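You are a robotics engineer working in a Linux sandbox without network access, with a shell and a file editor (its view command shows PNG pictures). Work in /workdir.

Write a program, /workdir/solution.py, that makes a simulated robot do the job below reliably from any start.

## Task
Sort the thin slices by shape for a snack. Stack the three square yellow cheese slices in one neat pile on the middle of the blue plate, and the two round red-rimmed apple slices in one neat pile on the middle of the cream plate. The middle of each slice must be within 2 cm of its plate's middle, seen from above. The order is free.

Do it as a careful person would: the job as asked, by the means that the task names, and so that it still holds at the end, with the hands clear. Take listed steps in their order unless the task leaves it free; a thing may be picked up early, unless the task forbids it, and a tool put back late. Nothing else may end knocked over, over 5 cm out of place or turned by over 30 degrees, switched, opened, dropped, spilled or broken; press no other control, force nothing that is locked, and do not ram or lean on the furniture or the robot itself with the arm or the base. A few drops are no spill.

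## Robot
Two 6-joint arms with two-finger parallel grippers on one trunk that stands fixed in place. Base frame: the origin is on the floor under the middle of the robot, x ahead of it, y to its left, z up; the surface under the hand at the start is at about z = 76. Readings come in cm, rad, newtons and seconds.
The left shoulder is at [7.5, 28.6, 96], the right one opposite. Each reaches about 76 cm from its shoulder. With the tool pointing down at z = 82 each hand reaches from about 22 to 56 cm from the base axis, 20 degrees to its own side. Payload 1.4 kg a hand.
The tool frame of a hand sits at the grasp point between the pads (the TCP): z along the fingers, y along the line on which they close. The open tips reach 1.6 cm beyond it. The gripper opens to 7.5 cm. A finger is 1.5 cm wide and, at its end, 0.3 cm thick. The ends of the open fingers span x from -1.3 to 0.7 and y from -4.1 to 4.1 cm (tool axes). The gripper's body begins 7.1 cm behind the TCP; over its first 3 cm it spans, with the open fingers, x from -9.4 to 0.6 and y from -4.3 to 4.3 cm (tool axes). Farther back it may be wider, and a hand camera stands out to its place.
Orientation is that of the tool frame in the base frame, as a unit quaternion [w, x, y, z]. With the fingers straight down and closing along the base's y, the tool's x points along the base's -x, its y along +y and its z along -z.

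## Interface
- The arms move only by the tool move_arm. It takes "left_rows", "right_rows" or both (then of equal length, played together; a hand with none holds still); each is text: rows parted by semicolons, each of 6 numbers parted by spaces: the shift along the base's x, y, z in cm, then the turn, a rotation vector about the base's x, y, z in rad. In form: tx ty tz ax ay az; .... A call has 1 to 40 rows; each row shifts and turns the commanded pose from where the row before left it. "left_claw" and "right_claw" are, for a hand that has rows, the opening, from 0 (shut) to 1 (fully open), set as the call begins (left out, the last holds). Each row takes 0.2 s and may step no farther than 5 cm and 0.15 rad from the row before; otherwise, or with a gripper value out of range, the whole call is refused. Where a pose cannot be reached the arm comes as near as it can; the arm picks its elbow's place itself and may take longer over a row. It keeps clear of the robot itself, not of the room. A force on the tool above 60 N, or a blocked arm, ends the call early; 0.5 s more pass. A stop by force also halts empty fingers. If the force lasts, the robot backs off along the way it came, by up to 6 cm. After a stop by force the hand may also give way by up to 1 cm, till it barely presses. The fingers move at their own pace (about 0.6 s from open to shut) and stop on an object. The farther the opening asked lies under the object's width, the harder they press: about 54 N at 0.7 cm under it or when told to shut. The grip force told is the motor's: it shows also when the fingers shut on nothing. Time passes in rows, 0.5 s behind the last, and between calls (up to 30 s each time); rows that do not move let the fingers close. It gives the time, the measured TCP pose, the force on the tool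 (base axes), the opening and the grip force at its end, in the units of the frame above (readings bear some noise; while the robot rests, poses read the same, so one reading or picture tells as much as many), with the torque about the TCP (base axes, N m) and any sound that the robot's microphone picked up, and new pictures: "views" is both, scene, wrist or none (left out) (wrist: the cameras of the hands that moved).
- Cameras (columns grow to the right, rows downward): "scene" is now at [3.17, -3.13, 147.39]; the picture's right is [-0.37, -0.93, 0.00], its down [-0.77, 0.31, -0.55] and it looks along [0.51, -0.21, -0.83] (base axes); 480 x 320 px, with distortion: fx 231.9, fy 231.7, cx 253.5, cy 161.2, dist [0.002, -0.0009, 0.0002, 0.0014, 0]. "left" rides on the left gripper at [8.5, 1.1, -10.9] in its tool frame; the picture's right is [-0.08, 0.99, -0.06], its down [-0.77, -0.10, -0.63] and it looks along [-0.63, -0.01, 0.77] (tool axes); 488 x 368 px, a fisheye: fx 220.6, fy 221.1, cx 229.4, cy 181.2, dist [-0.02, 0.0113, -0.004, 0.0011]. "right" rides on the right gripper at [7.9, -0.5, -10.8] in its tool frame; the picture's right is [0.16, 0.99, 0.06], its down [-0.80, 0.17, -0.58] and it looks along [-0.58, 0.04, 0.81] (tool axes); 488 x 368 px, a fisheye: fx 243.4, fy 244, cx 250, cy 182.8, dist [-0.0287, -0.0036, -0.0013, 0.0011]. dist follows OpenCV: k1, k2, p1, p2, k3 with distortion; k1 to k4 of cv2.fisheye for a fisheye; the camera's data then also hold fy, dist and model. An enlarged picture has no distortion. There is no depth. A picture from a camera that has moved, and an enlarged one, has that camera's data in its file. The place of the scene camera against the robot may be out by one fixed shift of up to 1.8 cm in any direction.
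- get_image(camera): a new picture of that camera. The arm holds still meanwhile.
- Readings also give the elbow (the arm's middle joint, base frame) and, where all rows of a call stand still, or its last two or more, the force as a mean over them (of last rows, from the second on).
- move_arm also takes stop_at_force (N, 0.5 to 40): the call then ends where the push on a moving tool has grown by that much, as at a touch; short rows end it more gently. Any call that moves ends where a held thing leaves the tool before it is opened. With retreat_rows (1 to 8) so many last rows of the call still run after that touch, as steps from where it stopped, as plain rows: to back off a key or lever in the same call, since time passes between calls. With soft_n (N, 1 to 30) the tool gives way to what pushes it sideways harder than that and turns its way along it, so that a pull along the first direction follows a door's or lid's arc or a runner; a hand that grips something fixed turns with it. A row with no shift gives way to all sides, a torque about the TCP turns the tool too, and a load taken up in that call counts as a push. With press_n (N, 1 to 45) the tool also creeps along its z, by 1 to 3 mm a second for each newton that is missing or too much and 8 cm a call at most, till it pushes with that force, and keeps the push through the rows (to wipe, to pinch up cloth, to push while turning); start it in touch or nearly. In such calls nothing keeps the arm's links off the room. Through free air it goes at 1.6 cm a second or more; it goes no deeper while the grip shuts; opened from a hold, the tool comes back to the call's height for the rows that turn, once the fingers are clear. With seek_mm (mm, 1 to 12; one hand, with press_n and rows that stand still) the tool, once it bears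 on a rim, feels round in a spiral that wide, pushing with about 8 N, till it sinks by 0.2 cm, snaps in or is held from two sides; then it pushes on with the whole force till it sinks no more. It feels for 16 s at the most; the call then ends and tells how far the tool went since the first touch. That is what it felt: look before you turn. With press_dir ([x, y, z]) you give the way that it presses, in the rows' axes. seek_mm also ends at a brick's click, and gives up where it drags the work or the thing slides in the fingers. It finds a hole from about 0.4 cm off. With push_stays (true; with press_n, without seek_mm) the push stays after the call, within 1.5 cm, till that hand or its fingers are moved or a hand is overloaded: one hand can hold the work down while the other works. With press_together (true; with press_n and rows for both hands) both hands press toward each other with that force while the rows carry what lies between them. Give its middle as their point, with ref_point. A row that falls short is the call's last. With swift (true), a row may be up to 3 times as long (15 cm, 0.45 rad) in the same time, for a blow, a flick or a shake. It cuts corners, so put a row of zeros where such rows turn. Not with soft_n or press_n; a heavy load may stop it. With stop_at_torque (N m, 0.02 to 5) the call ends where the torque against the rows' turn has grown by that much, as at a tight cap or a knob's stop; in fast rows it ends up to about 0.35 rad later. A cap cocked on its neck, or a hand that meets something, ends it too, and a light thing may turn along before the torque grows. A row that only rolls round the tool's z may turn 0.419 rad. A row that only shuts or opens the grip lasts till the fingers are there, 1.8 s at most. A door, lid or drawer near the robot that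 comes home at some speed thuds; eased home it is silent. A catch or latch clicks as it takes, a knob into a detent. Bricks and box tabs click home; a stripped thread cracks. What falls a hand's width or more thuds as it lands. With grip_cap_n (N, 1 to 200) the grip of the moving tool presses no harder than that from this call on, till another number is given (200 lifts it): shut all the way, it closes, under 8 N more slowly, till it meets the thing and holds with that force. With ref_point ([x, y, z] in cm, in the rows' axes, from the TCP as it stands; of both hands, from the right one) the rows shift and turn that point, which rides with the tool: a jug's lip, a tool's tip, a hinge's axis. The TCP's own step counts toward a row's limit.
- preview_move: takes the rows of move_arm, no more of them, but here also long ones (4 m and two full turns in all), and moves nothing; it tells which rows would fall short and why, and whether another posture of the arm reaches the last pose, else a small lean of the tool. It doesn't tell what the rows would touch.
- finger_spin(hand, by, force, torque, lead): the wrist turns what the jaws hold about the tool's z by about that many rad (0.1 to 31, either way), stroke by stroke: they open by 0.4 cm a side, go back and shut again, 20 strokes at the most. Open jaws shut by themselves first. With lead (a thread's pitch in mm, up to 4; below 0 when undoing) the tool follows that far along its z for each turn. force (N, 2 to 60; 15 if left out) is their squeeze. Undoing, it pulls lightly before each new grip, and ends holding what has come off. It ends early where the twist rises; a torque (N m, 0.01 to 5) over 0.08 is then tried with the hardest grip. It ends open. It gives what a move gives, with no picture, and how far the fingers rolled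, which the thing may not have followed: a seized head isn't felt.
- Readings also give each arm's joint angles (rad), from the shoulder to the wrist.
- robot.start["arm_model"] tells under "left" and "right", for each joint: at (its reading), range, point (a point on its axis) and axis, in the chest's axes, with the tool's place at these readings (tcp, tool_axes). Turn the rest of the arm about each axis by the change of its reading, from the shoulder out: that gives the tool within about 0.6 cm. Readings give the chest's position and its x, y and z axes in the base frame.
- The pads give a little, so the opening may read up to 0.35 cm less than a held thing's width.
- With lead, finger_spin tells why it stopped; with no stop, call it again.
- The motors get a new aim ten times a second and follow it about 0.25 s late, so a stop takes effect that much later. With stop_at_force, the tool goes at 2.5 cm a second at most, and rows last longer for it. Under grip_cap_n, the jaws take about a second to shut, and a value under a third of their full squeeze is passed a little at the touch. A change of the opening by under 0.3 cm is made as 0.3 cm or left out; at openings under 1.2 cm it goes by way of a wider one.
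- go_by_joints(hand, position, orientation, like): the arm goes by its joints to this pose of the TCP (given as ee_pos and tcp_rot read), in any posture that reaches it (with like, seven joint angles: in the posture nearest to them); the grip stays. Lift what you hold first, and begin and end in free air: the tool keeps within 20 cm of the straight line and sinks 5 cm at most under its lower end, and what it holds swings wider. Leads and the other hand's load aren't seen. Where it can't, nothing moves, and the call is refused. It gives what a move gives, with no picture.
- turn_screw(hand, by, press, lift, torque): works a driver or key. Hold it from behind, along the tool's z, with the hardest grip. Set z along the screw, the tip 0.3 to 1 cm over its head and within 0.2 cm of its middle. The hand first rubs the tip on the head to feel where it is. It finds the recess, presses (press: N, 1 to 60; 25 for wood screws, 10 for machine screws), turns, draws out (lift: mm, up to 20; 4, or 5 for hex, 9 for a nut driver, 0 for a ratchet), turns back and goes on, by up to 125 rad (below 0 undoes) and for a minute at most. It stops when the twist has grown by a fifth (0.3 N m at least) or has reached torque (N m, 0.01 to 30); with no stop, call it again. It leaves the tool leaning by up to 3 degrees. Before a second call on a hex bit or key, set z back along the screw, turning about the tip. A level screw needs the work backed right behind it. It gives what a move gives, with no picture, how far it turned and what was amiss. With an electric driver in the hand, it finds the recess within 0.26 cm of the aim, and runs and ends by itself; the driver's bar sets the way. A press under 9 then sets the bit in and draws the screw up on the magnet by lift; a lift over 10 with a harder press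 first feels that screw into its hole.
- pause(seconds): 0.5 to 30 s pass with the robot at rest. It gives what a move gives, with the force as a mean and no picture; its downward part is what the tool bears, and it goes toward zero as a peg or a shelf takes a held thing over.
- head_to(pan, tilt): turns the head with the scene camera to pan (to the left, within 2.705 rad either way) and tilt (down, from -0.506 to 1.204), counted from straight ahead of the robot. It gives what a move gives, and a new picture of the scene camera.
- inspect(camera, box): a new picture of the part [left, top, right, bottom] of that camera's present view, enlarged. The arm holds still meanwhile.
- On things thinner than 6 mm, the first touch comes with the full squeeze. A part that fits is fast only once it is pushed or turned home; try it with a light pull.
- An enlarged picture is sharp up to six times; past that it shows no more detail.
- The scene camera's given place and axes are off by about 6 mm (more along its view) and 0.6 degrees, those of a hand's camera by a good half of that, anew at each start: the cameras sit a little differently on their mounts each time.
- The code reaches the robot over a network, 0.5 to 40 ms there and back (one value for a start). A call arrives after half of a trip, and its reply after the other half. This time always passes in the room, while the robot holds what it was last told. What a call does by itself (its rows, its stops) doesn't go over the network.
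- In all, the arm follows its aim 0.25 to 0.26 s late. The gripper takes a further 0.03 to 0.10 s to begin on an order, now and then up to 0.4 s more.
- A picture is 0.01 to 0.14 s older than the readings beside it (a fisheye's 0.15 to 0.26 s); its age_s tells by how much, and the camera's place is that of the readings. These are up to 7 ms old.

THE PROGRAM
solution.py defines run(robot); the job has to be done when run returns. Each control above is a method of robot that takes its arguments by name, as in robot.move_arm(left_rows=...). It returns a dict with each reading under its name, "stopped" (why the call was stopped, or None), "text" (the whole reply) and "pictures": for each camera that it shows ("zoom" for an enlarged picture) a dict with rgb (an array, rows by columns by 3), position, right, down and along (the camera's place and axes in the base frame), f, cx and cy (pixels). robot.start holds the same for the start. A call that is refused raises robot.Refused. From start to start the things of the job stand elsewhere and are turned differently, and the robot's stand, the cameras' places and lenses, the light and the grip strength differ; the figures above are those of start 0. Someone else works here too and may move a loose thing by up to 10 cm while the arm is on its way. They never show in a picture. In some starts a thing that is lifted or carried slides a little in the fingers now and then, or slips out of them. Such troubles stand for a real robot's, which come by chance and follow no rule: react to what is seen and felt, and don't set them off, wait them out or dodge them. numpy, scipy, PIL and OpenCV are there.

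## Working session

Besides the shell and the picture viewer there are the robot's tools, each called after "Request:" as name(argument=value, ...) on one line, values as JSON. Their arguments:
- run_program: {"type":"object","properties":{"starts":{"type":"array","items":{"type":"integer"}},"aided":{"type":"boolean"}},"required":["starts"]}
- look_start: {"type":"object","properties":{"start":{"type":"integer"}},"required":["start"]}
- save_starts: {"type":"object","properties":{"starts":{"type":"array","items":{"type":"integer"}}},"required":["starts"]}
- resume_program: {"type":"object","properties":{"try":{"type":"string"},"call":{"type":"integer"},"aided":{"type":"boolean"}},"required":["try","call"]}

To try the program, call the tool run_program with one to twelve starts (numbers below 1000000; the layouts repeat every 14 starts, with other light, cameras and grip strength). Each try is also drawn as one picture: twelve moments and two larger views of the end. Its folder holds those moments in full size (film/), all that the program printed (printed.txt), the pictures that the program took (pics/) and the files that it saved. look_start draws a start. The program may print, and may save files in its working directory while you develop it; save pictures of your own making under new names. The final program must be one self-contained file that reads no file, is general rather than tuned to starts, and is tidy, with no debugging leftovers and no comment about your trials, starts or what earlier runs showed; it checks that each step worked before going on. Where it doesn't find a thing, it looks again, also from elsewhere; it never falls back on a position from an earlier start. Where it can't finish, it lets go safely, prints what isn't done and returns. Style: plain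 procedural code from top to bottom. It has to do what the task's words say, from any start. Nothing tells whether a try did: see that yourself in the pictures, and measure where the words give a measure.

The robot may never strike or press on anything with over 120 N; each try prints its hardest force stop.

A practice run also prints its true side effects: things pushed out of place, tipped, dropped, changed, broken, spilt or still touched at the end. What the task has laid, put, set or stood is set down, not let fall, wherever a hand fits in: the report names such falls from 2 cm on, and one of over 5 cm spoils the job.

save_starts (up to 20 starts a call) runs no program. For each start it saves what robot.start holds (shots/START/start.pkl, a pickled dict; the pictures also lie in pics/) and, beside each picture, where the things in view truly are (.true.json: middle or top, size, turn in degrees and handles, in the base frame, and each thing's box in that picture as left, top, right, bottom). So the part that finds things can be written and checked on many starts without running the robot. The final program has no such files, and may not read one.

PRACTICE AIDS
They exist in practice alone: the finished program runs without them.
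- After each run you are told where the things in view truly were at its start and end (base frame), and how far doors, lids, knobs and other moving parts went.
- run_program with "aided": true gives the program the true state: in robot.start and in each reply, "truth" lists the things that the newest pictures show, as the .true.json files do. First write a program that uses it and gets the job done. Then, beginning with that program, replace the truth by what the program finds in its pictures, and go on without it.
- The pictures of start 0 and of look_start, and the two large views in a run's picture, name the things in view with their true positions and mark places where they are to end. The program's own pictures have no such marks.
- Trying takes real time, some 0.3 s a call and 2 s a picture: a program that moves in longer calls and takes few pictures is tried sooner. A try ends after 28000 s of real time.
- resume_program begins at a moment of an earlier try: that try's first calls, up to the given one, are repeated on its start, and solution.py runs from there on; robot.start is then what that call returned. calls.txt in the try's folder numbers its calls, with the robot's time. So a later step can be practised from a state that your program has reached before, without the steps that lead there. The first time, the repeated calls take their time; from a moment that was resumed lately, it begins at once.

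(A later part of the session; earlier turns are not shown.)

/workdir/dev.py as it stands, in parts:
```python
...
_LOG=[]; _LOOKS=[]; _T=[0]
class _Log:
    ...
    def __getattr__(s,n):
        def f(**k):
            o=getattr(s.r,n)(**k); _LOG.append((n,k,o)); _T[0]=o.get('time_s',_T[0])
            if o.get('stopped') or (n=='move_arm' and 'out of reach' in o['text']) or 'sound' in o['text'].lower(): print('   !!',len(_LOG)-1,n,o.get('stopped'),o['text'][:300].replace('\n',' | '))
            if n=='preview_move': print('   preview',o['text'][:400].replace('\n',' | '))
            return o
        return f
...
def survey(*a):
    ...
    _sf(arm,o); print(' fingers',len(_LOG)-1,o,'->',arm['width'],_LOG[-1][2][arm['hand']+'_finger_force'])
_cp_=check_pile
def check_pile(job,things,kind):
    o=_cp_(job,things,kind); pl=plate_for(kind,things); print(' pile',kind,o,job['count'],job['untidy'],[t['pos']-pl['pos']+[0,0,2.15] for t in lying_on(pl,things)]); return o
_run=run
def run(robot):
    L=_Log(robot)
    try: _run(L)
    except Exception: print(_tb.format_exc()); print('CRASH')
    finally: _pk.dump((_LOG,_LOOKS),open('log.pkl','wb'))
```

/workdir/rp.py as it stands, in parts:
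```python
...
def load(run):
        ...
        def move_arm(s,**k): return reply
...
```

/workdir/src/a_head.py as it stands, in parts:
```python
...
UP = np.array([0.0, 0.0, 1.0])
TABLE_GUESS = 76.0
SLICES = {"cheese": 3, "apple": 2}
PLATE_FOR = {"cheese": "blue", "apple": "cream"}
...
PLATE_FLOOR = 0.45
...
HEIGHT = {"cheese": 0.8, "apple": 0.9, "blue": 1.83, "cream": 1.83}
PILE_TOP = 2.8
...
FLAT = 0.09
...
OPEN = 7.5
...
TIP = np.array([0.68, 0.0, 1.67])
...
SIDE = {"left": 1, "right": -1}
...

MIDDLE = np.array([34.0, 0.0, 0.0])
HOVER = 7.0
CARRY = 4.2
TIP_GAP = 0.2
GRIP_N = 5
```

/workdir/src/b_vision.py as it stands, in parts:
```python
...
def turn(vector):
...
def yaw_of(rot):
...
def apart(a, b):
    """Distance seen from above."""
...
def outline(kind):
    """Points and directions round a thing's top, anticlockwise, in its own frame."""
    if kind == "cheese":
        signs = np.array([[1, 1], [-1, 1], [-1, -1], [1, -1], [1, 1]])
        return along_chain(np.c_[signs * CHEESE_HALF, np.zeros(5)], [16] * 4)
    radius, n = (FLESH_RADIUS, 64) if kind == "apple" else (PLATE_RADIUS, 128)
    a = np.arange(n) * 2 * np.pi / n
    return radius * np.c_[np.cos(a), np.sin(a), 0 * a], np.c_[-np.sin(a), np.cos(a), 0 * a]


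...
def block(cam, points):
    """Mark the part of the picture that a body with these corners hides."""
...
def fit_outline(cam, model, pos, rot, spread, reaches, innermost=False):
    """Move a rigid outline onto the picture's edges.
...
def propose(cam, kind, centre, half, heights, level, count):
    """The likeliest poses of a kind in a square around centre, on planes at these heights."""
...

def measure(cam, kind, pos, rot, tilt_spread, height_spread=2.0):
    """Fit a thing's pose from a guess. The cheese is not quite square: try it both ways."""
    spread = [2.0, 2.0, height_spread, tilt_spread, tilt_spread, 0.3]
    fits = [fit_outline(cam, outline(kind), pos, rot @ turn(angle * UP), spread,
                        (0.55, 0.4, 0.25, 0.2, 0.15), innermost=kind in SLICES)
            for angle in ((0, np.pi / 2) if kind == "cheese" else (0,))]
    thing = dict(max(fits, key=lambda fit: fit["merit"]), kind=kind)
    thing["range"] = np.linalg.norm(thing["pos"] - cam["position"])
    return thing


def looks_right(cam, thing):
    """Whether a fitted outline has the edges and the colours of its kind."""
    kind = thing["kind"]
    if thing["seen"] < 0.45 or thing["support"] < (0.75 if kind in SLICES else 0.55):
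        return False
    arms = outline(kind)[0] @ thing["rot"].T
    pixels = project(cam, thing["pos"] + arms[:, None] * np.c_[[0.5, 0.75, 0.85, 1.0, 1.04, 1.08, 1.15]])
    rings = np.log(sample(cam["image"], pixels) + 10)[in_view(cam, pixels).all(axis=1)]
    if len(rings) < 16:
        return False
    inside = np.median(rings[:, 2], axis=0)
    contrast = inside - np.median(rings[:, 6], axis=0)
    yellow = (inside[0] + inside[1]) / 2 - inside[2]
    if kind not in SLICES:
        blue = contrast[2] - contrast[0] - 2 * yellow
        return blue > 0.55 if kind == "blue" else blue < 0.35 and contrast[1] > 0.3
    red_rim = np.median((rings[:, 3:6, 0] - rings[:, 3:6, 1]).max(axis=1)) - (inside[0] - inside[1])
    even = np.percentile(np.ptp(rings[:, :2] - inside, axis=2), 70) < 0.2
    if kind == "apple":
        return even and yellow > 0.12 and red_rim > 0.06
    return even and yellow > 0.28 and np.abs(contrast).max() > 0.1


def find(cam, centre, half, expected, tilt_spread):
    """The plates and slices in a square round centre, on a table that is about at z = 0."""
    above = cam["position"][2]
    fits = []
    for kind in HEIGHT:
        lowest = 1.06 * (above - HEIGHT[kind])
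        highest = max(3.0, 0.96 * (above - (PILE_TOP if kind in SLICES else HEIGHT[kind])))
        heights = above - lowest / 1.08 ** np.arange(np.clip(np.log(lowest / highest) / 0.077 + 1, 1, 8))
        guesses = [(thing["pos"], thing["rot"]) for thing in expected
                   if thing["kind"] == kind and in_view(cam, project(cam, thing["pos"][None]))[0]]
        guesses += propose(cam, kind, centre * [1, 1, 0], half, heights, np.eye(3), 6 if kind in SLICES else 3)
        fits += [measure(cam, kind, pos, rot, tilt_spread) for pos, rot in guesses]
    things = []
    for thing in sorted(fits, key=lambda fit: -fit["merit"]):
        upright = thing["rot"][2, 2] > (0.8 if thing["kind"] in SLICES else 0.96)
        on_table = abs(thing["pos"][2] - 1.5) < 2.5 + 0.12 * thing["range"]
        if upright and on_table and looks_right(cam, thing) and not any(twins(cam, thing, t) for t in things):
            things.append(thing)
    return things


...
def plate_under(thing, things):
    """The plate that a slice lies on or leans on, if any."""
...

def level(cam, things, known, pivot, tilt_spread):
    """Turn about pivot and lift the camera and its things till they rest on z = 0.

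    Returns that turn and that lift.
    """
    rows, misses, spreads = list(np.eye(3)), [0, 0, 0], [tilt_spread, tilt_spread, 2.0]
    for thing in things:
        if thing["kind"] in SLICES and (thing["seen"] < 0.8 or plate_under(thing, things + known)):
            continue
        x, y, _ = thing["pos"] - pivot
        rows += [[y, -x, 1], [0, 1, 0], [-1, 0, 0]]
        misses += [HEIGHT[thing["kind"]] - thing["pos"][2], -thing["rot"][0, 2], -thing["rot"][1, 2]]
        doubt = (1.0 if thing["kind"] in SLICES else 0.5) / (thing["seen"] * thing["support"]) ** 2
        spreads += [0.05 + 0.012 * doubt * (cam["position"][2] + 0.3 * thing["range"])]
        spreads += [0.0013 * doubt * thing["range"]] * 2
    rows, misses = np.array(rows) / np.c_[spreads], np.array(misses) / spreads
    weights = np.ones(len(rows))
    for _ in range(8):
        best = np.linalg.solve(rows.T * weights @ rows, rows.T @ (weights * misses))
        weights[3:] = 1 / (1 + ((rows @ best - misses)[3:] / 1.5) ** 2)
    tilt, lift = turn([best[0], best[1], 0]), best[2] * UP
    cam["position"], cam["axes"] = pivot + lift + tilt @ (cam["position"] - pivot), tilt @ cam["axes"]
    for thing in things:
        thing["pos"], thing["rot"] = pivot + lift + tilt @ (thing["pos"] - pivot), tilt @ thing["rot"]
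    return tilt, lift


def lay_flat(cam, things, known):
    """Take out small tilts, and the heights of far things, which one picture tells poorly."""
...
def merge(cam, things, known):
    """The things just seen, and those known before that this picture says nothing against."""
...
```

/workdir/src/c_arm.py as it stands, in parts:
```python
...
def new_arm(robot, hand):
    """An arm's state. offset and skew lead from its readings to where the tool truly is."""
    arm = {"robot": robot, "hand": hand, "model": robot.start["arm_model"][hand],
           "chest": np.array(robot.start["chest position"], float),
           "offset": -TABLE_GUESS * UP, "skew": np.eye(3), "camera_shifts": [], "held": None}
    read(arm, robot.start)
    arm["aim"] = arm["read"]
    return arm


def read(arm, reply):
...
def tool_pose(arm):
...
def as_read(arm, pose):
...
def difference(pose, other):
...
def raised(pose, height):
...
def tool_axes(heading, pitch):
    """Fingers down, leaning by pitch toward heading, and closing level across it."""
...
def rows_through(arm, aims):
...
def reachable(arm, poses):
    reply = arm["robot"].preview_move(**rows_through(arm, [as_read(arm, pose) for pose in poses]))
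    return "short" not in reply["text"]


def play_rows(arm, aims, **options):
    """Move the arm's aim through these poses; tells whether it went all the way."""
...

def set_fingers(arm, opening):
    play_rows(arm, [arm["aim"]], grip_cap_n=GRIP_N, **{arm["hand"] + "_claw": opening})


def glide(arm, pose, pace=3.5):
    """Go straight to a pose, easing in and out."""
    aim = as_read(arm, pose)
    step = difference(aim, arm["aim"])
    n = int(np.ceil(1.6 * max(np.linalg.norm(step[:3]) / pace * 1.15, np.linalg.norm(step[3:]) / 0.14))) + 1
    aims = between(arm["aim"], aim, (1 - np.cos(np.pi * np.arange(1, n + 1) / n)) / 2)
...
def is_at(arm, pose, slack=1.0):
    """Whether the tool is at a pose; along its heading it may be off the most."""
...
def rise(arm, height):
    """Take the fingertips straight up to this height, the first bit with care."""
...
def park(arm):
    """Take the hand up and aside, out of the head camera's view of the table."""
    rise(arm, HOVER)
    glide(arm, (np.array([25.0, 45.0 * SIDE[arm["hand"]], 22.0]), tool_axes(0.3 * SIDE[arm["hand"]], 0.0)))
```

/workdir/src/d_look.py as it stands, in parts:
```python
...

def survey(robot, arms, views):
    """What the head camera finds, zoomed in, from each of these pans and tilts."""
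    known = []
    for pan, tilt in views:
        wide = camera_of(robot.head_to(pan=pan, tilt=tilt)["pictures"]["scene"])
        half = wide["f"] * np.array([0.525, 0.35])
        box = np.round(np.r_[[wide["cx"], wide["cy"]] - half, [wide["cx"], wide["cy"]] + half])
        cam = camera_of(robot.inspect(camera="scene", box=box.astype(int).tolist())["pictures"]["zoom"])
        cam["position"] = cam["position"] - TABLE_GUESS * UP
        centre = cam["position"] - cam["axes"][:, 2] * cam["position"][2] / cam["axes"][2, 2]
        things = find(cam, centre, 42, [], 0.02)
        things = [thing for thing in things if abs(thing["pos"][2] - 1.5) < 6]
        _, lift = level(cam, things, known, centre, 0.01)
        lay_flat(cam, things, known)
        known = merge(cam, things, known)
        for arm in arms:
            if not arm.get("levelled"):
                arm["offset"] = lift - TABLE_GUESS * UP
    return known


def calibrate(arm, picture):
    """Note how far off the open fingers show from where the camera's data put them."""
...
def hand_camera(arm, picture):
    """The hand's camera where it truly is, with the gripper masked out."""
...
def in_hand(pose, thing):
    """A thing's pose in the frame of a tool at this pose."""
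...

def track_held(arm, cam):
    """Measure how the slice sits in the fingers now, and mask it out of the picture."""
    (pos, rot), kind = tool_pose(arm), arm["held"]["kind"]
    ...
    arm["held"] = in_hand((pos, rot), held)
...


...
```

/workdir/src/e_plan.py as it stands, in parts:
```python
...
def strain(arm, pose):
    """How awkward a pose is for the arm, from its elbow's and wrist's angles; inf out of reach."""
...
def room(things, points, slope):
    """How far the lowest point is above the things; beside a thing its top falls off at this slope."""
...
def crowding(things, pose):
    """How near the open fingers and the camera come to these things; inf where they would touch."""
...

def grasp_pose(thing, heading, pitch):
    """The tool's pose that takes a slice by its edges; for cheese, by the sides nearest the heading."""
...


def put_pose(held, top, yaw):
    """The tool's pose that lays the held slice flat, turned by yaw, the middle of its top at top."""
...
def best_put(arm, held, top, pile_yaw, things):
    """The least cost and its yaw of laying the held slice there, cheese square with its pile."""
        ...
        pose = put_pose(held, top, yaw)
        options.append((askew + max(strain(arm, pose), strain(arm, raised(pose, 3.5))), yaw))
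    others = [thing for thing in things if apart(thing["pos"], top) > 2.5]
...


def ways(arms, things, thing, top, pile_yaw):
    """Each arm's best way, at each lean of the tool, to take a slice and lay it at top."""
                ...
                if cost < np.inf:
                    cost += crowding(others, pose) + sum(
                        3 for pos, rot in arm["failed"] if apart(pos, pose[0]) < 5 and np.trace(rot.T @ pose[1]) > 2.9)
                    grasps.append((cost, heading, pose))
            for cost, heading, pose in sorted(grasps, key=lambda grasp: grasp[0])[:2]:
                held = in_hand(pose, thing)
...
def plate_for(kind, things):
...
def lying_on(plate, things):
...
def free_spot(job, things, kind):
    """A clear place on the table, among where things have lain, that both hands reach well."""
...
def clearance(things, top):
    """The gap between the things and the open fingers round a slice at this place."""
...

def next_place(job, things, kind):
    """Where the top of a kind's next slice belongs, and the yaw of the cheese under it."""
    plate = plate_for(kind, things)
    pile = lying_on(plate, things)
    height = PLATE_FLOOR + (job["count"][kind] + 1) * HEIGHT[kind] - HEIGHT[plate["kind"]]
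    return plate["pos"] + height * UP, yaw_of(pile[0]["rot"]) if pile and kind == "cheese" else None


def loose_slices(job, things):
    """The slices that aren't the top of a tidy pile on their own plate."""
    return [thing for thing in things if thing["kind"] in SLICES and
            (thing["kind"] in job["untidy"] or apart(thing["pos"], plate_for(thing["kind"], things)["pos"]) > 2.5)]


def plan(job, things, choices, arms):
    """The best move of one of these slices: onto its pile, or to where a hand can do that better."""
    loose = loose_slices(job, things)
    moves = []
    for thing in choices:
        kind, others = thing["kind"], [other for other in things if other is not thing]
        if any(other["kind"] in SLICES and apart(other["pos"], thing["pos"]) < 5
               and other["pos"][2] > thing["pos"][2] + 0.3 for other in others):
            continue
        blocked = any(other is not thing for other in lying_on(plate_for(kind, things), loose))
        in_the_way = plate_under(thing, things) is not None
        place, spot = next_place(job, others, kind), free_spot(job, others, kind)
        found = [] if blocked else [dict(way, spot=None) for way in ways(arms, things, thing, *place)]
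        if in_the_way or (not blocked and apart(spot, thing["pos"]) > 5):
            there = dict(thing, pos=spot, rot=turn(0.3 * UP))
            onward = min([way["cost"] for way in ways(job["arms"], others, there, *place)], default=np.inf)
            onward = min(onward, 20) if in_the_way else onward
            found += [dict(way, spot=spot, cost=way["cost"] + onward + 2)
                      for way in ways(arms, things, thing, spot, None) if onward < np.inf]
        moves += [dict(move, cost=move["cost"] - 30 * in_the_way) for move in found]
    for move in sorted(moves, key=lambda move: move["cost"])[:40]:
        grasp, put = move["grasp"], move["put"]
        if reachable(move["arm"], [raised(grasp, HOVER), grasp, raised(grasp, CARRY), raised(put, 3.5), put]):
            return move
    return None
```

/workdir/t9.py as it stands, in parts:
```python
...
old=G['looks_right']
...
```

```bash
cd /workdir && cp -r src old/src_v1 && python - <<'EOF'
def sub(f,a,b):
    s=open(f).read(); assert s.count(a)==1,(f,a,s.count(a)); open(f,'w').write(s.replace(a,b))
A,B,Cc,D,E='src/a_head.py','src/b_vision.py','src/c_arm.py','src/d_look.py','src/e_plan.py'
sub(A,'''MIDDLE = np.array''','''HEAD_VIEWS = [(0.0, 1.1), (0.45, 1.05), (-0.45, 1.05), (0.1, 0.85)]
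HAND_VIEWS = [(32, 20), (45, 10), (32, 0), (45, -10), (32, -20)]
MIDDLE = np.array''')
sub(A,'''TIP_GAP = 0.2
GRIP_N = 5
''','''TIP_GAP = 0.2
PUT_GAP = 0.15
GRIP_N = 5
TIDY = 1.0
MOST_MOVES = 24
''')
sub(B,'''def measure(cam, kind, pos, rot, tilt_spread, height_spread=2.0):
    """Fit a thing's pose from a guess. The cheese is not quite square: try it both ways."""
    spread = [2.0, 2.0, height_spread, tilt_spread, tilt_spread, 0.3]
    fits = [fit_outline(cam, outline(kind), pos, rot @ turn(angle * UP), spread,
                        (0.55, 0.4, 0.25, 0.2, 0.15), innermost=kind in SLICES)
            for angle in ((0, np.pi / 2) if kind == "cheese" else (0,))]
    thing = dict(max(fits, key=lambda fit: fit["merit"]), kind=kind)
    thing["range"] = np.linalg.norm(thing["pos"] - cam["position"])
    return thing
''','''def measure(cam, kind, pos, rot, tilt_spread, height_spread=2.0):
    """Fit a thing's pose from a guess."""
    spread = [2.0, 2.0, height_spread, tilt_spread, tilt_spread, 0.3]
    fit = fit_outline(cam, outline(kind), pos, rot, spread, (0.55, 0.4, 0.25, 0.2, 0.15), innermost=kind in SLICES)
    return dict(fit, kind=kind, range=np.linalg.norm(fit["pos"] - cam["position"]))
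''')
sub(B,'''        fits += [measure(cam, kind, pos, rot, tilt_spread) for pos, rot in guesses]
''','''        if kind == "cheese":
            guesses += [(pos, rot @ turn(np.pi / 2 * UP)) for pos, rot in guesses]
        fits += [measure(cam, kind, pos, rot, tilt_spread) for pos, rot in guesses]
''')
sub(B,'''        return blue > 0.55 if kind == "blue" else blue < 0.35 and contrast[1] > 0.3
''','''        return blue > 0.55 if kind == "blue" else blue < 0.35 and contrast[1] > max(0.08, 1 - thing["support"])
''')
sub(B,'''def level(cam, things, known, pivot, tilt_spread):
    """Turn about pivot and lift the camera and its things till they rest on z = 0.

    Returns that turn and that lift.
    """
    rows, misses, spreads = list(np.eye(3)), [0, 0, 0], [tilt_spread, tilt_spread, 2.0]
''','''def level(cam, things, known, pivot, tilt_spread, lift_spread):
    """Turn about pivot and lift the camera and its things till they rest on z = 0.

    Returns that turn and that lift.
    """
    rows, misses, spreads = list(np.eye(3)), [0, 0, 0], [tilt_spread, tilt_spread, lift_spread]
''')
sub(Cc,'''           "offset": -TABLE_GUESS * UP, "skew": np.eye(3), "camera_shifts": [], "held": None}''',
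'''           "offset": -TABLE_GUESS * UP, "skew": np.eye(3), "looked_from": None, "camera_shifts": [],
           "camera": None, "held": None, "failed": []}''')
sub(Cc,'''    reply = arm["robot"].preview_move(**rows_through(arm, [as_read(arm, pose) for pose in poses]))
    return "short" not in reply["text"]
''','''    """Whether the arm can follow these poses, also if they turn out a little lower and nearer the trunk."""
    nearer = [(pos - 1.5 * pos * [1, 1, 0] / np.hypot(*pos[:2]) - 0.7 * UP, rot) for pos, rot in poses[::-1]]
    reply = arm["robot"].preview_move(**rows_through(arm, [as_read(arm, pose) for pose in poses + nearer]))
    return "every row is in reach" in reply["text"]
''')
sub(Cc,'''def set_fingers(arm, opening):
    play_rows(arm, [arm["aim"]], grip_cap_n=GRIP_N, **{arm["hand"] + "_claw": opening})
''','''def set_fingers(arm, opening):
    """Open the fingers, or shut them softly, and wait till they have come to rest."""
    play_rows(arm, [arm["aim"]], grip_cap_n=GRIP_N, **{arm["hand"] + "_claw": opening})
    for _ in range(6):
        before = arm["width"]
        play_rows(arm, [arm["aim"]])
        if abs(arm["width"] - before) < 0.04:
            break
''')
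sub(Cc,'''    rise(arm, HOVER)
    glide(arm, (np.array([25.0, 45.0 * SIDE[arm["hand"]], 22.0]), tool_axes(0.3 * SIDE[arm["hand"]], 0.0)))
''','''    side = SIDE[arm["hand"]]
    aside = np.array([25.0, 45.0 * side, 22.0]), tool_axes(0.3 * side, 0.0)
    rise(arm, HOVER)
    if not glide(arm, aside):
        glide(arm, (np.array([38.0, 15.0 * side, 16.0]), tool_axes(-0.4 * side, 0.2)))
        glide(arm, aside)
''')
sub(D,'''def survey(robot, arms, views):
    """What the head camera finds, zoomed in, from each of these pans and tilts."""
    known = []
    for pan''','''def survey(robot, arms, known, views):
    """Add what the head camera finds, zoomed in, from each of these pans and tilts."""
    for pan''')
sub(D,'''centre, 0.01)''','''centre, 0.01, 2.0)''')
sub(D,'''            if not arm.get("levelled"):''','''            if arm["looked_from"] is None and len(things) > 2:''')
s=open(D).read(); s=s[:s.index('def track_held')]+'''def in_world(pose, held):
    return {"kind": held["kind"], "pos": pose[0] + pose[1] @ held["pos"], "rot": pose[1] @ held["rot"]}


def track_held(arm, cam):
    """Follow the slice as it slides in the fingers, and mask it out of the picture.

    The grip squeezes it out of shape, so only the change from one picture to the next counts.
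    """
    pose, held = tool_pose(arm), arm["held"]
    kind, last = held["kind"], in_world(pose, held.get("shown", held))
    guesses = [(last["pos"], last["rot"])] + propose(cam, kind, last["pos"], 2.0, (-0.4, 0, 0.4), last["rot"], 2)
    fits = [measure(cam, kind, *guess, 0.15, 0.5) for guess in guesses]
    fits = [fit for fit in fits if looks_right(cam, fit) and np.linalg.norm(fit["pos"] - last["pos"]) < 2.5
            and np.trace(fit["rot"].T @ last["rot"]) > 2.4]
    now = max(fits, key=lambda fit: fit["merit"], default=last)
    shown = in_hand(pose, now)
    if "shown" in held:
        change = shown["rot"] @ held["shown"]["rot"].T
        held.update(pos=shown["pos"] + change @ (held["pos"] - held["shown"]["pos"]), rot=change @ held["rot"])
    if fits:
        held["shown"] = shown
    top = 1.1 * outline(kind)[0]
    block(cam, now["pos"] + np.vstack([top, top - HEIGHT[kind] * UP]) @ now["rot"].T)


def look(arm, known):
    """Look with the hand's camera, correct where the tool is thought to be, and update the things."""
    reply = arm["robot"].move_arm(**rows_through(arm, [arm["aim"]]), views="wrist")
    read(arm, reply)
    picture = reply["pictures"][arm["hand"]]
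    if arm["width"] > OPEN - 0.2 and len(arm["camera_shifts"]) < 5:
        calibrate(arm, picture)
    moved = np.linalg.norm(difference(arm["read"], arm["looked_from"]) * np.repeat([1, 20], 3)) \\
        if arm["looked_from"] else np.inf
    for _ in range(2):
        cam, pivot = hand_camera(arm, picture), tool_pose(arm)[0]
        if arm["held"]:
            track_held(arm, cam)
        things = find(cam, pivot, 22, known, 0.08)
        tilt, lift = level(cam, things, known, pivot, min(0.05, 0.015 + 0.003 * moved), min(2.0, 0.2 + 0.1 * moved))
        arm["skew"], arm["offset"] = tilt @ arm["skew"], arm["offset"] + lift
        if tilt[2, 2] > np.cos(0.035) and abs(lift[2]) < 0.6:
            break
    arm["camera"], arm["looked_from"] = cam, arm["read"] if things else arm["looked_from"]
    lay_flat(cam, things, known)
    return merge(cam, things, known)
'''
open(D,'w').write(s)

sub(E,'''def grasp_pose(''','''def setbacks(arm, pose):
    """The cost of a pose like those at which this arm has failed before."""
    return sum(3 for pos, rot in arm["failed"] if apart(pos, pose[0]) < 5 and np.trace(rot.T @ pose[1]) > 2.9)


def grasp_pose(''')
sub(E,'''                    cost += crowding(others, pose) + sum(
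                        3 for pos, rot in arm["failed"] if apart(pos, pose[0]) < 5 and np.trace(rot.T @ pose[1]) > 2.9)
                    grasps.append((cost, heading, pose))
''','''                    grasps.append((cost + crowding(others, pose) + setbacks(arm, pose), heading, pose))
''')
sub(E,'''        options.append((askew + max(strain(arm, pose), strain(arm, raised(pose, 3.5))), yaw))''',
'''        options.append((askew + setbacks(arm, pose) + max(strain(arm, pose), strain(arm, raised(pose, 3.5))), yaw))''')
s=open(E).read(); s=s[:s.index('def next_place')]+'''def next_place(job, things, kind):
    """Where the top of a kind's next slice belongs, and the yaw of the cheese under it."""
    plate = plate_for(kind, things)
    pile = [thing for thing in lying_on(plate, things) if thing["kind"] == "cheese" == kind]
    height = PLATE_FLOOR + (job["count"][kind] + 1) * HEIGHT[kind] - HEIGHT[plate["kind"]]
    return plate["pos"] + height * UP, yaw_of(pile[0]["rot"]) if pile and job["count"][kind] else None


def is_piled(job, kind):
    return job["count"][kind] >= SLICES[kind] and kind not in job["untidy"] | job["unsure"]


def loose_slices(job, things):
    """The slices that still have to be moved: all but the top of a tidy pile on their own plate."""
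    return [thing for thing in things if thing["kind"] in SLICES and not is_piled(job, thing["kind"]) and
            (thing["kind"] in job["untidy"] or apart(thing["pos"], plate_for(thing["kind"], things)["pos"]) > 2.5)]


def plan(job, things, choices, arms):
    """The best move of one of these slices: onto its pile, or first to a clear spot on the table."""
    loose = loose_slices(job, things)
    moves = []
    for thing in choices:
        kind, others = thing["kind"], [other for other in things if other is not thing]
        if any(other["kind"] in SLICES and apart(other["pos"], thing["pos"]) < 5
               and other["pos"][2] > thing["pos"][2] + 0.3 for other in others):
            continue
        blocked = lying_on(plate_for(kind, things), loose)
        in_the_way = plate_under(thing, things) is not None
        place, spot = next_place(job, others, kind), free_spot(job, others, kind)
        found = [] if blocked else [dict(way, spot=None) for way in ways(arms, things, thing, *place)]
        if in_the_way or (not blocked and apart(spot, thing["pos"]) > 5):
            there = dict(thing, pos=spot, rot=turn(0.3 * UP))
            onward = min([way["cost"] for way in ways(job["arms"], others, there, *place)], default=np.inf)
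            onward = min(onward, 20) if in_the_way else onward
            found += [dict(way, spot=spot, cost=way["cost"] + onward + 2)
                      for way in ways(arms, things, thing, spot, None) if onward < np.inf]
        moves += [dict(move, cost=move["cost"] - 30 * in_the_way) for move in found]
    for move in sorted(moves, key=lambda move: move["cost"])[:40]:
        grasp, put = move["grasp"], move["put"]
        if reachable(move["arm"], [raised(grasp, HOVER), grasp, raised(grasp, CARRY), raised(put, 3.5), put]):
            return move
    return None


def viewpoint(arms, point):
    """The arm and the pose in which fingertips are most easily held at this point, or None."""
    options = []
    for arm in arms:
        for heading, pitch in np.radians(np.mgrid[-75:76:15, 5:36:5].reshape(2, -1).T):
            rot = tool_axes(heading, pitch)
            pose = point - rot @ TIP, rot
            options.append((strain(arm, raised(pose, 3.5)) + setbacks(arm, pose) + 4 * pitch ** 2, arm, pose))
    for cost, arm, pose in sorted(options, key=lambda option: option[0])[:20]:
        if cost < np.inf and reachable(arm, [raised(pose, 3.5), pose]):
            return arm, pose
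    return None
'''
open(E,'w').write(s)
EOF
cat > src/f_job.py <<'EOF'


# ---------------------------------------------------------------- moving a slice

def found_again(things, old, within):
    """The freshly seen thing of this kind nearest to where it was."""
    near = [thing for thing in things
            if thing["fresh"] and thing["kind"] == old["kind"] and apart(thing["pos"], old["pos"]) < within]
    return min(near, key=lambda thing: apart(thing["pos"], old["pos"]), default=None)


def holding(arm):
    return arm["held"] is not None and 4.4 < arm["width"] < 6.9


def approach(job, things, move):
    """Hover over the slice and plan anew from what the hand sees, till that plan is the one at hand."""
    arm = move["arm"]
    for _ in range(3):
        hover = raised(move["grasp"], HOVER)
        if not glide(arm, hover):
            break
        things = look(arm, things)
        choices = [thing for thing in loose_slices(job, things)
                   if thing["fresh"] and apart(thing["pos"], move["thing"]["pos"]) < 5.5]
        move = plan(job, things, choices, [arm])
        if move is None:
            break
        if apart(move["grasp"][0], hover[0]) < 4 and np.trace(move["grasp"][1].T @ hover[1]) > 2.85:
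            return things, move
    return things, None


def pick(things, move):
    """Lower the open fingers round the slice, looking at each step, and lift it.

    Returns the other things, or None if that fails.
    """
    arm, thing, grasp = move["arm"], move["thing"], move["grasp"]
    if not glide(arm, raised(grasp, 3.0), 1.5):
        return None
    for height in (1.5, 0.0):
        for _ in range(4):
            if height == 0 and not settle(arm, raised(grasp, min(0.8, (tool_pose(arm)[0] - grasp[0])[2])), 1.3):
                return None
            if not settle(arm, raised(grasp, height)):
                return None
            things = look(arm, things)
            thing = found_again(things, thing, 1.5)
            if thing is None:
                return None
            grasp = grasp_pose(thing, move["heading"], move["pitch"])
            if is_at(arm, raised(grasp, height), 1.6):
                break
        if not is_at(arm, raised(grasp, height), 3.0):
            return None
    arm["held"] = in_hand(tool_pose(arm), thing)
    arm["held"]["pos"][1] = 0
    set_fingers(arm, 0.0)
    if not holding(arm):
        return None
    things = look(arm, [other for other in things if other is not thing])
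    return things if rise(arm, CARRY + TIP_GAP) and holding(arm) else None


def yaw_under(arm, top, yaw):
    """The yaw of the cheese under this place, from the part of it that the held slice leaves in view."""
    fits = [measure(arm["camera"], "cheese", top - HEIGHT["cheese"] * UP, turn((yaw + by) * UP), 0.005, 0.1)
            for by in (0, -0.2, 0.2)]
    fits = [fit for fit in fits if fit["seen"] > 0.25 and fit["support"] > 0.75 and apart(fit["pos"], top) < 1.5]
    return yaw_of(max(fits, key=lambda fit: fit["merit"])["rot"]) if fits else yaw


def carry(job, arm, things, spot):
    """Bring the held slice over its pile, or over a spot on the table, as the hand now sees it.

    Returns the things and the place and yaw to lay it at, or no place if it can't be laid there.
    """
    kind = arm["held"]["kind"]
    top, pile_yaw = next_place(job, things, kind) if spot is None else (spot, None)
    sure = False
    for _ in range(5):
        cost, yaw = best_put(arm, arm["held"], top, pile_yaw, things)
        if cost == np.inf:
            break
        over = put_pose(arm["held"], top * [1, 1, 0] + (CARRY + HEIGHT[kind]) * UP, yaw)
        miss = difference(over, tool_pose(arm))
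        if sure and np.linalg.norm(miss[:3]) < 3.5 and np.linalg.norm(miss[3:]) < 0.3:
            return things, (top, yaw)
        if not (glide(arm, over, 2.5) and holding(arm)):
            break
        things = look(arm, things)
        if spot is None:
            top, sure = next_place(job, things, kind)[0], plate_for(kind, things)["fresh"]
            pile_yaw = None if pile_yaw is None else yaw_under(arm, top, pile_yaw)
        else:
            top, sure = top if clearance(things, top) > 0.3 else free_spot(job, things, kind), True
    return things, None


def lay_down(arm, things, top, yaw):
    """Lower the held slice to this place, following the plate if it is on one. None if that fails."""
    plate = plate_under({"pos": top}, things)
    over = put_pose(arm["held"], top, yaw)
    if not glide(arm, raised(over, (tool_pose(arm)[0] - over[0])[2]), 1.5):
        return None
    for height in (1.4, PUT_GAP):
        for _ in range(3):
            if not (settle(arm, raised(put_pose(arm["held"], top, yaw), height)) and holding(arm)):
                return None
            things = look(arm, things)
            seen = plate and found_again(things, plate, 15)
            if seen:
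                if apart(seen["pos"], plate["pos"]) > 1.5:
                    return None
                top, plate = top + seen["pos"] - plate["pos"], seen
            if is_at(arm, raised(put_pose(arm["held"], top, yaw), height), 2.0):
                break
    return things


def let_go(arm):
    set_fingers(arm, 1.0)
    arm["held"] = None
    rise(arm, HOVER)


def is_tidy(thing, plate):
    return (PLATE_FOR[thing["kind"]] == plate["kind"] and apart(thing["pos"], plate["pos"]) < TIDY
            and thing["rot"][2, 2] > np.cos(1.5 * FLAT))


def put(job, arm, things, spot):
    """Lay the held slice where it is meant to go, or failing that on the table; tells if it is there."""
    kind, meant = arm["held"]["kind"], spot
    for attempt in range(5):
        things, place = carry(job, arm, things, spot)
        around = place and lay_down(arm, things, *place)
        if around is not None:
            laid = in_world(tool_pose(arm), arm["held"])
            let_go(arm)
            things = look(arm, [laid] + around)
            laid, plate = found_again(things, laid, 3.0), plate_for(kind, things)
            if spot is None:
                job["count"][kind] += 1
                if not (laid and plate["fresh"] and is_tidy(laid, plate)):
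                    job["unsure"].add(kind)
            return laid is not None and spot is meant
        if not holding(arm):
            break
        rise(arm, CARRY + TIP_GAP)
        if place is None or attempt > 1:
            spot = free_spot(job, things, kind)
    return False


def give_back(arm, things):
    """Let go of what the hand may hold, just above whatever lies under it."""
    if holding(arm):
        held = in_world(tool_pose(arm), arm["held"])
        underside = held["pos"] + (outline(held["kind"])[0] - HEIGHT[held["kind"]] * UP) @ held["rot"].T
        others = [thing for thing in things if apart(thing["pos"], held["pos"]) > 0.5 or thing["kind"] not in SLICES]
        gap = min(underside[:, 2].min(), room(others, underside, 4.0))
        settle(arm, raised(tool_pose(arm), -max(gap - 0.3, 0)), 2.0)
    if arm["held"]:
        let_go(arm)


def make_move(job, things, move):
    """Take one slice to its place, noting what fails, and leave the hand empty and parked."""
    arm = move["arm"]
    things, closer = approach(job, things, move)
    others = closer and pick(things, closer)
    move = closer or move
    plate = plate_under(move["thing"], things)
    job["unsure"] |= {kind for kind in SLICES if plate and PLATE_FOR[kind] == plate["kind"]}
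    if others is None:
        arm["failed"].append(move["grasp"])
    elif not put(job, arm, others, move["spot"]) and arm["held"] is None:
        arm["failed"].append(move["put"])
    give_back(arm, things)
    park(arm)


# ---------------------------------------------------------------- the job

def inspect_pile(job, things, kind):
    """Look closely at a plate with an empty hand: count its pile by height and see if it is tidy."""
    view = viewpoint(job["arms"], plate_for(kind, things)["pos"] * [1, 1, 0] + (PILE_TOP + 2) * UP)
    if view is None:
        return things
    arm, pose = view
    for height in (3.5, 0.0):
        glide(arm, raised(pose, height))
        things = look(arm, things)
    park(arm)
    plate = plate_for(kind, things)
    pile = [thing for thing in things
            if thing["fresh"] and thing["kind"] == kind and apart(thing["pos"], plate["pos"]) < 2.5]
    if plate["fresh"]:
        floor = plate["pos"][2] - HEIGHT[plate["kind"]] + PLATE_FLOOR
        job["count"][kind] = max([max(1, round((top["pos"][2] - floor) / HEIGHT[kind])) for top in pile], default=0)
        job["unsure"].discard(kind)
        job["untidy"].discard(kind)
        if not all(is_tidy(top, plate) for top in pile):
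            job["untidy"].add(kind)
    return things


def search(job, things):
    """Add what the hands' cameras find from several places over the table."""
    for x, y in HAND_VIEWS:
        view = viewpoint(job["arms"], np.array([x, y, HOVER + 2]))
        if view:
            glide(*view)
            things = look(view[0], things)
            park(view[0])
    return things


def doubts(job, things):
    """The kinds whose plate isn't found, or whose slices aren't where they were left or don't add up."""
    kinds = set(job["unsure"])
    for kind, total in SLICES.items():
        plate = plate_for(kind, things)
        gaps = [apart(thing["pos"], plate["pos"]) for thing in things if plate and thing["kind"] == kind]
        piled = sum(gap < 1.5 for gap in gaps)
        if piled != min(job["count"][kind], 1) or job["count"][kind] + len(gaps) - piled != total \
                or any(1.5 <= gap < 3.5 for gap in gaps):
            kinds.add(kind)
    return kinds


def take_stock(robot, job):
    """Find the plates and slices, looking harder while in doubt. None if a plate isn't found."""
    things = survey(robot, job["arms"], [], HEAD_VIEWS[:1])
    if doubts(job, things):
        things = survey(robot, job["arms"], things, HEAD_VIEWS[1:])
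    if not all(plate_for(kind, things) for kind in SLICES):
        things = search(job, things)
    if not all(plate_for(kind, things) for kind in SLICES):
        return None
    job["unsure"] = doubts(job, things)
    for kind in sorted(job["unsure"]):
        things = inspect_pile(job, things, kind)
    if not loose_slices(job, things) and not all(is_piled(job, kind) for kind in SLICES):
        things = search(job, things)
    for thing in things:
        job["table"] += list((thing["pos"] + outline(thing["kind"])[0][::8] @ thing["rot"].T)[:, :2])
    return things


def run(robot):
    arms = [new_arm(robot, hand) for hand in SIDE]
    job = {"arms": arms, "count": dict.fromkeys(SLICES, 0), "untidy": set(), "unsure": set(), "table": []}
    things, stuck = [], 0
    try:
        for arm in arms:
            calibrate(arm, robot.start["pictures"][arm["hand"]])
            park(arm)
        for moves in range(MOST_MOVES + 1):
            things = take_stock(robot, job)
            if moves == MOST_MOVES or stuck == 3 or all(is_piled(job, kind) for kind in SLICES):
                break
            move = things and plan(job, things, loose_slices(job, things), arms)
            stuck = 0 if move else stuck + 1
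            if move:
                make_move(job, things, move)
    except robot.Refused as refusal:
        print("Stopped, a call was refused:", refusal)
        for arm in arms:
            arm["aim"] = arm["read"]
            give_back(arm, things or [])
            park(arm)
    for kind, total in SLICES.items():
        if is_piled(job, kind):
            print(f"Done: {total} {kind} slices are piled on the {PLATE_FOR[kind]} plate.")
        else:
            print(f"Not done: no tidy pile of {total} {kind} slices was seen on the {PLATE_FOR[kind]} plate "
                  f"({job['count'][kind]} counted there).")
EOF
python - <<'EOF'
s=open('/workdir/dev.py').read()
a=s.index('_cp_=check_pile'); b=s.index('_run=run')
s=s[:a]+'''_ip=inspect_pile
def inspect_pile(job,things,kind):
    print('INSPECT',kind); o=_ip(job,things,kind); pl=plate_for(kind,o); print(' pile',kind,job['count'],job['untidy'],job['unsure'],[t['pos']-pl['pos']+[0,0,1.83] for t in lying_on(pl,o)]); return o
_it=is_tidy
def is_tidy(t,pl):
    o=_it(t,pl); print(' TIDY',o,t['kind'],t['pos']-pl['pos']+[0,0,1.83],'yaw %.0f'%(np.degrees(yaw_of(t['rot']))%180)); return o
_yu=yaw_under
def yaw_under(arm,top,yaw):
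    o=_yu(arm,top,yaw); print(' yaw_under %.1f -> %.1f'%(np.degrees(yaw),np.degrees(o))); return o
_st=settle
def settle(arm,pose,slack=1.0):
    n=len(_LOG); o=_st(arm,pose,slack)
    if len(_LOG)-n>4 or not o: print('   settle',n,len(_LOG)-n,o,difference(pose,tool_pose(arm))*np.repeat([1,57],3),[_LOG[i][2][arm['hand']+'_ft_force'][2] for i in range(n,len(_LOG))])
    return o
for _n in ('approach','pick','carry','lay_down','put','search'):
    def _w(f,n):
        def g(*a):
            o=f(*a); bad=(o is None) or (o is False) or (isinstance(o,tuple) and o[1] is None)
            if bad or n=='search': print('FAIL' if bad else 'DID',n,len(_LOG)-1)
            return o
        return g
    globals()[_n]=_w(globals()[_n],_n)
'''+s[b:]
s=s.replace("if n=='preview_move': print(","if n=='preview_move' and 'every row' not in o['text']: print(")
s=s.replace("o['text'][:300].replace('\\n',' | '))\n            if n","' | '.join(l for l in o['text'].split('\\n') if not l.startswith(('left_','right_','chest','head','truth')))[:400])\n            if n")
s=s.replace("    finally: _pk","    finally: print('END calls',len(_LOG),'time',_T[0]); _pk")
open('/workdir/dev.py','w').write(s)
EOF
cat src/*.py dev.py > solution.py; python -c "import solution"; grep -n "text" dev.py | cut -c1-250; python - <<'EOF'
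import pickle
LOG,LK=pickle.load(open('/workdir/runs/009_start0/log.pkl','rb'))
print([o['text'] for n,k,o in LOG if n=='preview_move'][:2])
print(LOG[20][2]['text'])
EOF
```

```text
10:            if o.get('stopped') or (n=='move_arm' and 'out of reach' in o['text']) or 'sound' in o['text'].lower(): print('   !!',len(_LOG)-1,n,o.get('stopped'),' | '.join(l for l in o['text'].split('\n') if not l.startswith(('left_','right_','che
11:            if n=='preview_move' and 'every row' not in o['text']: print('   preview',o['text'][:400].replace('\n',' | '))
['every row is in reach', 'every row is in reach']
time_s: 35.2
left_ee_pos: [24.86, 44.75, 97.95]
left_tcp_rot: [0.0, -0.148, 0.989, 0.001]
left_ft_force: [-1.4, -2.5, -1.5]
left_mean force: [-1.97, -2.54, -1.48]
left_moment: [-0.02, -0.01, 0.04]
left_width: 7.5
left_finger_force: 0.1
left_joint angles: [-0.607, 0.031, 0.0, 1.794, 1.314, 1.573, -0.311]
left_elbow: [8.3, 31.62, 122.42]
right_ee_pos: [24.69, -1.73, 78.37]
right_tcp_rot: [0.094, -0.495, 0.861, 0.07]
right_ft_force: [0.0, -0.1, 2.2]
right_mean force: [-0.9, -0.31, 1.74]
right_moment: [-0.05, -0.05, 0.02]
right_width: 6.14
right_finger_force: 4.5
right_joint angles: [0.974, 0.468, 0.0, 2.073, 0.372, 1.527, -0.065]
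right_elbow: [13.79, -18.5, 119.58]
right joints allow a turn about the tool's z of: [2.094, -0.698]
chest position: [0.01, -0.02, 95.99]
chest axes: [[1.0, 0.0, 0.0], [0.0, 1.0, 0.0], [0.0, 0.0, 1.0]]
head pan, tilt: [0.002, 1.1]
```

Request:
run_program(starts=[0,1], aided=true)

```text
start 0: the program ran to its end; ended at 331 s after 222 calls; force stops 0; side effects: none; picture: runs/011_start0/film.png
truly, at the start (base frame, cm): raclette cheese slice middle [34.4, 11.4, 76.4], turned 109.0 degrees; side plate middle [49.6, 6.2, 77.1], turned -176.0 degrees; raclette cheese slice middle [33.8, -5.4, 76.4], turned 169.0 degrees; raclette cheese slice middle [34.3, -24.7, 76.4], turned 157.0 degrees; apple slice middle [25.6, -3.1, 76.4], turned -177.0 degrees; side plate middle [50.5, -18.6, 77.1], turned 178.0 degrees; apple slice middle [34.0, -16.2, 76.4], turned 165.0 degrees
truly, at the end (base frame, cm): raclette cheese slice middle [49.3, 6.7, 77.7], turned 150.0 degrees; side plate middle [49.6, 6.2, 77.1], turned -176.0 degrees; raclette cheese slice middle [49.5, 6.4, 76.9], turned 151.0 degrees; raclette cheese slice middle [49.4, 6.4, 78.5], turned 150.0 degrees; apple slice middle [50.4, -18.6, 76.9], turned 138.0 degrees; side plate middle [50.5, -18.6, 77.1], turned 178.0 degrees; apple slice middle [50.5, -18.7, 77.8], turned 166.0 degrees
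8 v1.0 r18)', 'cost 3.6 hd 67 pitch 25 puthd 60', None)
 look 184 276s r tip [ 34.42 -24.58   6.85] hd 67 pt 25 off -76.27 skew [-0.56  1.62] w 7.48 
       ch(34.3,-24.7,0.86 y156 t0 s1.00 v1.0 r18) ap(51.1,-18.5,2.00 y0 t0 s1.00 v0.7 r29) cr(50.6,-18.8,1.83 y0 t0 s1.00 v0.8 r29) ch(50.3,7.4,2.00 y145 t0 s0.81 v1.0 r48)
PLAN 0.1s ('right', 'ch(34.3,-24.7,0.86 y156 t0 s1.00 v1.0 r18)', 'cost 3.7 hd 66 pitch 25 puthd 55', None)
 look 189 281s r tip [ 34.05 -24.99   1.69] hd 66 pt 25 off -76.19 skew [-0.55  1.59] w 7.48 
       ch(34.3,-24.7,0.80 y156 t0 s0.88 v1.0 r14) cr(50.7,-18.7,1.82 y0 t0 s1.00 v0.7 r28) ch(50.4,8.0,2.00 y62 t0 s0.89 v1.0 r48)
 look 193 286s r tip [ 34.13 -24.89   0.29] hd 67 pt 25 off -76.04 skew [-0.95  1.76] w 7.48 
       ch(34.4,-24.4,0.73 y156 t0 s0.97 v1.0 r14) ch(50.5,7.3,2.00 y154 t0 s0.94 v1.0 r47) cr(50.6,-18.6,1.86 y0 t0 s0.99 v0.6 r27)
 fingers 195 0.0 -> 5.74 4.0
 look 196 290s r tip [ 34.01 -24.93   0.16] hd 67 pt 24 off -76.05 skew [-0.9   1.83] w 5.74 ('held', array([-0.04,  0.  ,  1.52]), array([0.02, 0.03]))
       ch(50.6,7.7,2.00 y154 t0 s0.95 v1.0 r47) cr(50.6,-18.6,1.86 y0 t0 s0.99 v0.6 r27)
 look 201 301s r tip [50.17  6.    4.03] hd 64 pt 23 off -76.96 skew [-3.07  1.57] w 5.74 ('held', array([0.02, 0.02, 1.48]), array([1.58, 0.3 ]))
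       bl(49.1,7.4,1.83 y0 t0 s1.00 v0.7 r16)
 yaw_under -26.4 -> -31.3
 look 206 308s r tip [48.89  6.95  3.78] hd 57 pt 25 off -77.01 skew [-3.23  1.54] w 5.74 ('held', array([ 0.01, -0.02,  1.52]), array([-0.43,  0.7 ]))
       bl(49.1,7.4,1.82 y0 t0 s1.00 v0.7 r15) cr(37.2,27.7,1.83 y0 t0 s0.60 v0.7 r32)
   settle 207 7 True [-0.06 -0.07 -0.13 -0.15  0.05  0.03] [0.2, -0.4, -0.4, -0.6, -2.3, -0.3, 1.2]
 look 214 316s r tip [48.84  7.02  2.69] hd 59 pt 24 off -77.03 skew [-3.24  1.73] w 5.74 ('held', array([-0.02,  0.  ,  1.54]), array([-0.06, -0.1 ]))
       bl(49.2,7.3,1.84 y0 t0 s1.00 v0.8 r14) cr(37.1,26.8,1.83 y0 t0 s0.65 v0.7 r31)
 fingers 216 1.0 -> 7.5 0.0
 look 219 322s r tip [48.89  7.09  6.53] hd 59 pt 24 off -77.07 skew [-3.15  1.57] w 7.50 
       ch(48.9,7.3,2.99 y149 t0 s1.00 v1.0 r16) bl(49.2,7.2,1.84 y0 t0 s1.00 v0.8 r17)
 TIDY True cheese [-0.27  0.07  2.98] yaw 149
SURVEY 222 ap(51.6,-18.3,2.00 y0 t0 s1.00 v1.0 r86) bl(50.2,6.7,1.83 y0 t0 s1.00 v1.0 r83) cr(51.4,-18.1,1.83 y0 t0 s1.00 v1.0 r85) ch(50.5,7.0,2.00 y151 t0 s0.77 v1.0 r79)
Done: 3 cheese slices are piled on the blue plate.
Done: 2 apple slices are piled on the cream plate.
END calls 223 time 330.5

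start 1: the program ran to its end; ended at 624 s after 500 calls; force stops 0; side effects: none; picture: runs/011_start1/film.png
truly, at the start (base frame, cm): raclette cheese slice middle [31.2, 24.8, 75.6], turned 97.0 degrees; side plate middle [47.0, 13.0, 76.3], turned -93.0 degrees; raclette cheese slice middle [23.9, 4.4, 75.6], turned -7.0 degrees; raclette cheese slice middle [33.0, -22.1, 75.6], turned 63.0 degrees; apple slice middle [24.1, 17.1, 75.7], turned -180.0 degrees; side plate middle [50.6, -9.9, 76.3], turned -164.0 degrees; apple slice middle [29.3, -4.3, 75.7], turned 151.0 degrees
truly, at the end (base frame, cm): raclette cheese slice middle [47.1, 12.8, 76.1], turned 48.0 degrees; side plate middle [47.0, 13.0, 76.3], turned -93.0 degrees; raclette cheese slice middle [47.0, 13.1, 77.7], turned -39.0 degrees; raclette cheese slice middle [47.0, 12.9, 76.9], turned 51.0 degrees; apple slice middle [50.5, -9.9, 77.1], turned 135.0 degrees; side plate middle [50.6, -9.9, 76.3], turned -164.0 degrees; apple slice middle [50.7, -10.0, 76.2], turned 106.0 degrees
 cr(51.3,-10.6,1.66 y0 t0 s1.00 v0.6 r26) ap(49.7,-10.5,2.00 y0 t0 s1.00 v0.8 r27) ch(49.2,14.4,2.00 y141 t0 s1.00 v1.0 r28) bl(47.6,12.6,1.83 y0 t0 s1.00 v0.5 r29)
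 look 466 576s r tip [34.44  1.43  0.25] hd 45 pt 15 off -75.00 skew [ 0.96 -2.55] w 7.46 
       ap(34.7,1.6,0.92 y0 t0 s1.00 v1.0 r14) cr(51.4,-10.7,1.67 y0 t0 s1.00 v0.5 r26) ap(49.4,-10.5,2.00 y0 t0 s1.00 v0.6 r27)
 fingers 468 0.0 -> 6.1 5.1
 look 469 580s r tip [34.48  1.51  0.26] hd 45 pt 15 off -74.96 skew [ 0.83 -2.73] w 6.10 ('held', array([0.2 , 0.  , 1.11]), array([-0.14,  0.26]))
       ap(49.8,-10.6,2.00 y0 t0 s1.00 v0.6 r27) cr(51.8,-10.6,1.64 y0 t0 s1.00 v0.5 r26)
 look 474 589s r tip [ 51.42 -10.76   4.57] hd 15 pt 15 off -75.01 skew [ 1.01 -2.67] w 6.10 ('held', array([0.19, 0.05, 1.13]), array([ 0.14, -0.21]))
       ap(50.4,-10.7,2.00 y0 t0 s1.00 v0.6 r17) bl(47.5,13.2,1.83 y0 t0 s1.00 v0.5 r31) cr(50.8,-10.4,1.80 y0 t0 s1.00 v0.6 r16)
 look 480 596s r tip [ 50.49 -10.51   2.89] hd 15 pt 16 off -75.01 skew [ 1.34 -3.21] w 6.10 ('held', array([0.19, 0.03, 1.09]), array([-0.46, -0.27]))
       bl(47.4,13.6,1.83 y0 t0 s1.00 v0.5 r30) cr(50.9,-10.1,1.80 y0 t0 s0.91 v0.8 r16) ch(49.0,15.2,2.00 y50 t0 s0.77 v0.6 r32)
 look 483 599s r tip [ 50.67 -10.28   2.96] hd 15 pt 16 off -74.98 skew [ 1.35 -3.03] w 6.10 ('held', array([0.22, 0.03, 1.1 ]), array([0.05, 0.33]))
       bl(47.4,13.6,1.83 y0 t0 s1.00 v0.5 r30) cr(50.7,-10.2,1.80 y0 t0 s0.96 v0.8 r15) ch(48.2,15.5,2.00 y158 t0 s0.97 v0.5 r28)
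   settle 484 5 True [ 0.06  0.02  0.11 -0.03 -0.12 -0.06] [2.6, -0.4, 0.4, 1.0, -0.5]
 look 489 607s r tip [ 50.35 -10.28   1.57] hd 15 pt 16 off -74.98 skew [ 1.27 -2.88] w 6.10 ('held', array([0.19, 0.01, 1.1 ]), array([-0.6 ,  0.12]))
       cr(50.7,-10.2,1.82 y0 t0 s0.95 v0.8 r15) bl(47.6,13.8,1.83 y0 t0 s0.92 v0.5 r30) ch(48.4,16.1,2.00 y159 t0 s0.84 v0.5 r27)
 fingers 491 1.0 -> 7.5 0.1
 look 495 614s r tip [ 49.97 -10.61   5.81] hd 15 pt 15 off -75.03 skew [ 1.34 -2.79] w 7.50 
       ap(50.7,-10.3,2.26 y0 t0 s1.00 v1.0 r18) bl(47.5,13.4,1.83 y0 t0 s1.00 v0.6 r31) cr(50.8,-10.3,1.81 y0 t0 s0.99 v0.9 r18) ch(48.3,15.0,2.00 y52 t0 s0.87 v0.8 r34)
 TIDY True apple [-0.07 -0.    2.28] yaw 180
SURVEY 500 ap(50.1,-10.1,2.00 y0 t0 s1.00 v1.0 r83) cr(50.0,-10.1,1.83 y0 t0 s1.00 v1.0 r83) bl(46.9,12.9,1.83 y0 t0 s1.00 v1.0 r82) ch(47.2,13.2,2.00 y139 t0 s1.00 v1.0 r77)
Done: 3 cheese slices are piled on the blue plate.
Done: 2 apple slices are piled on the cream plate.
END calls 501 time 623.5
```

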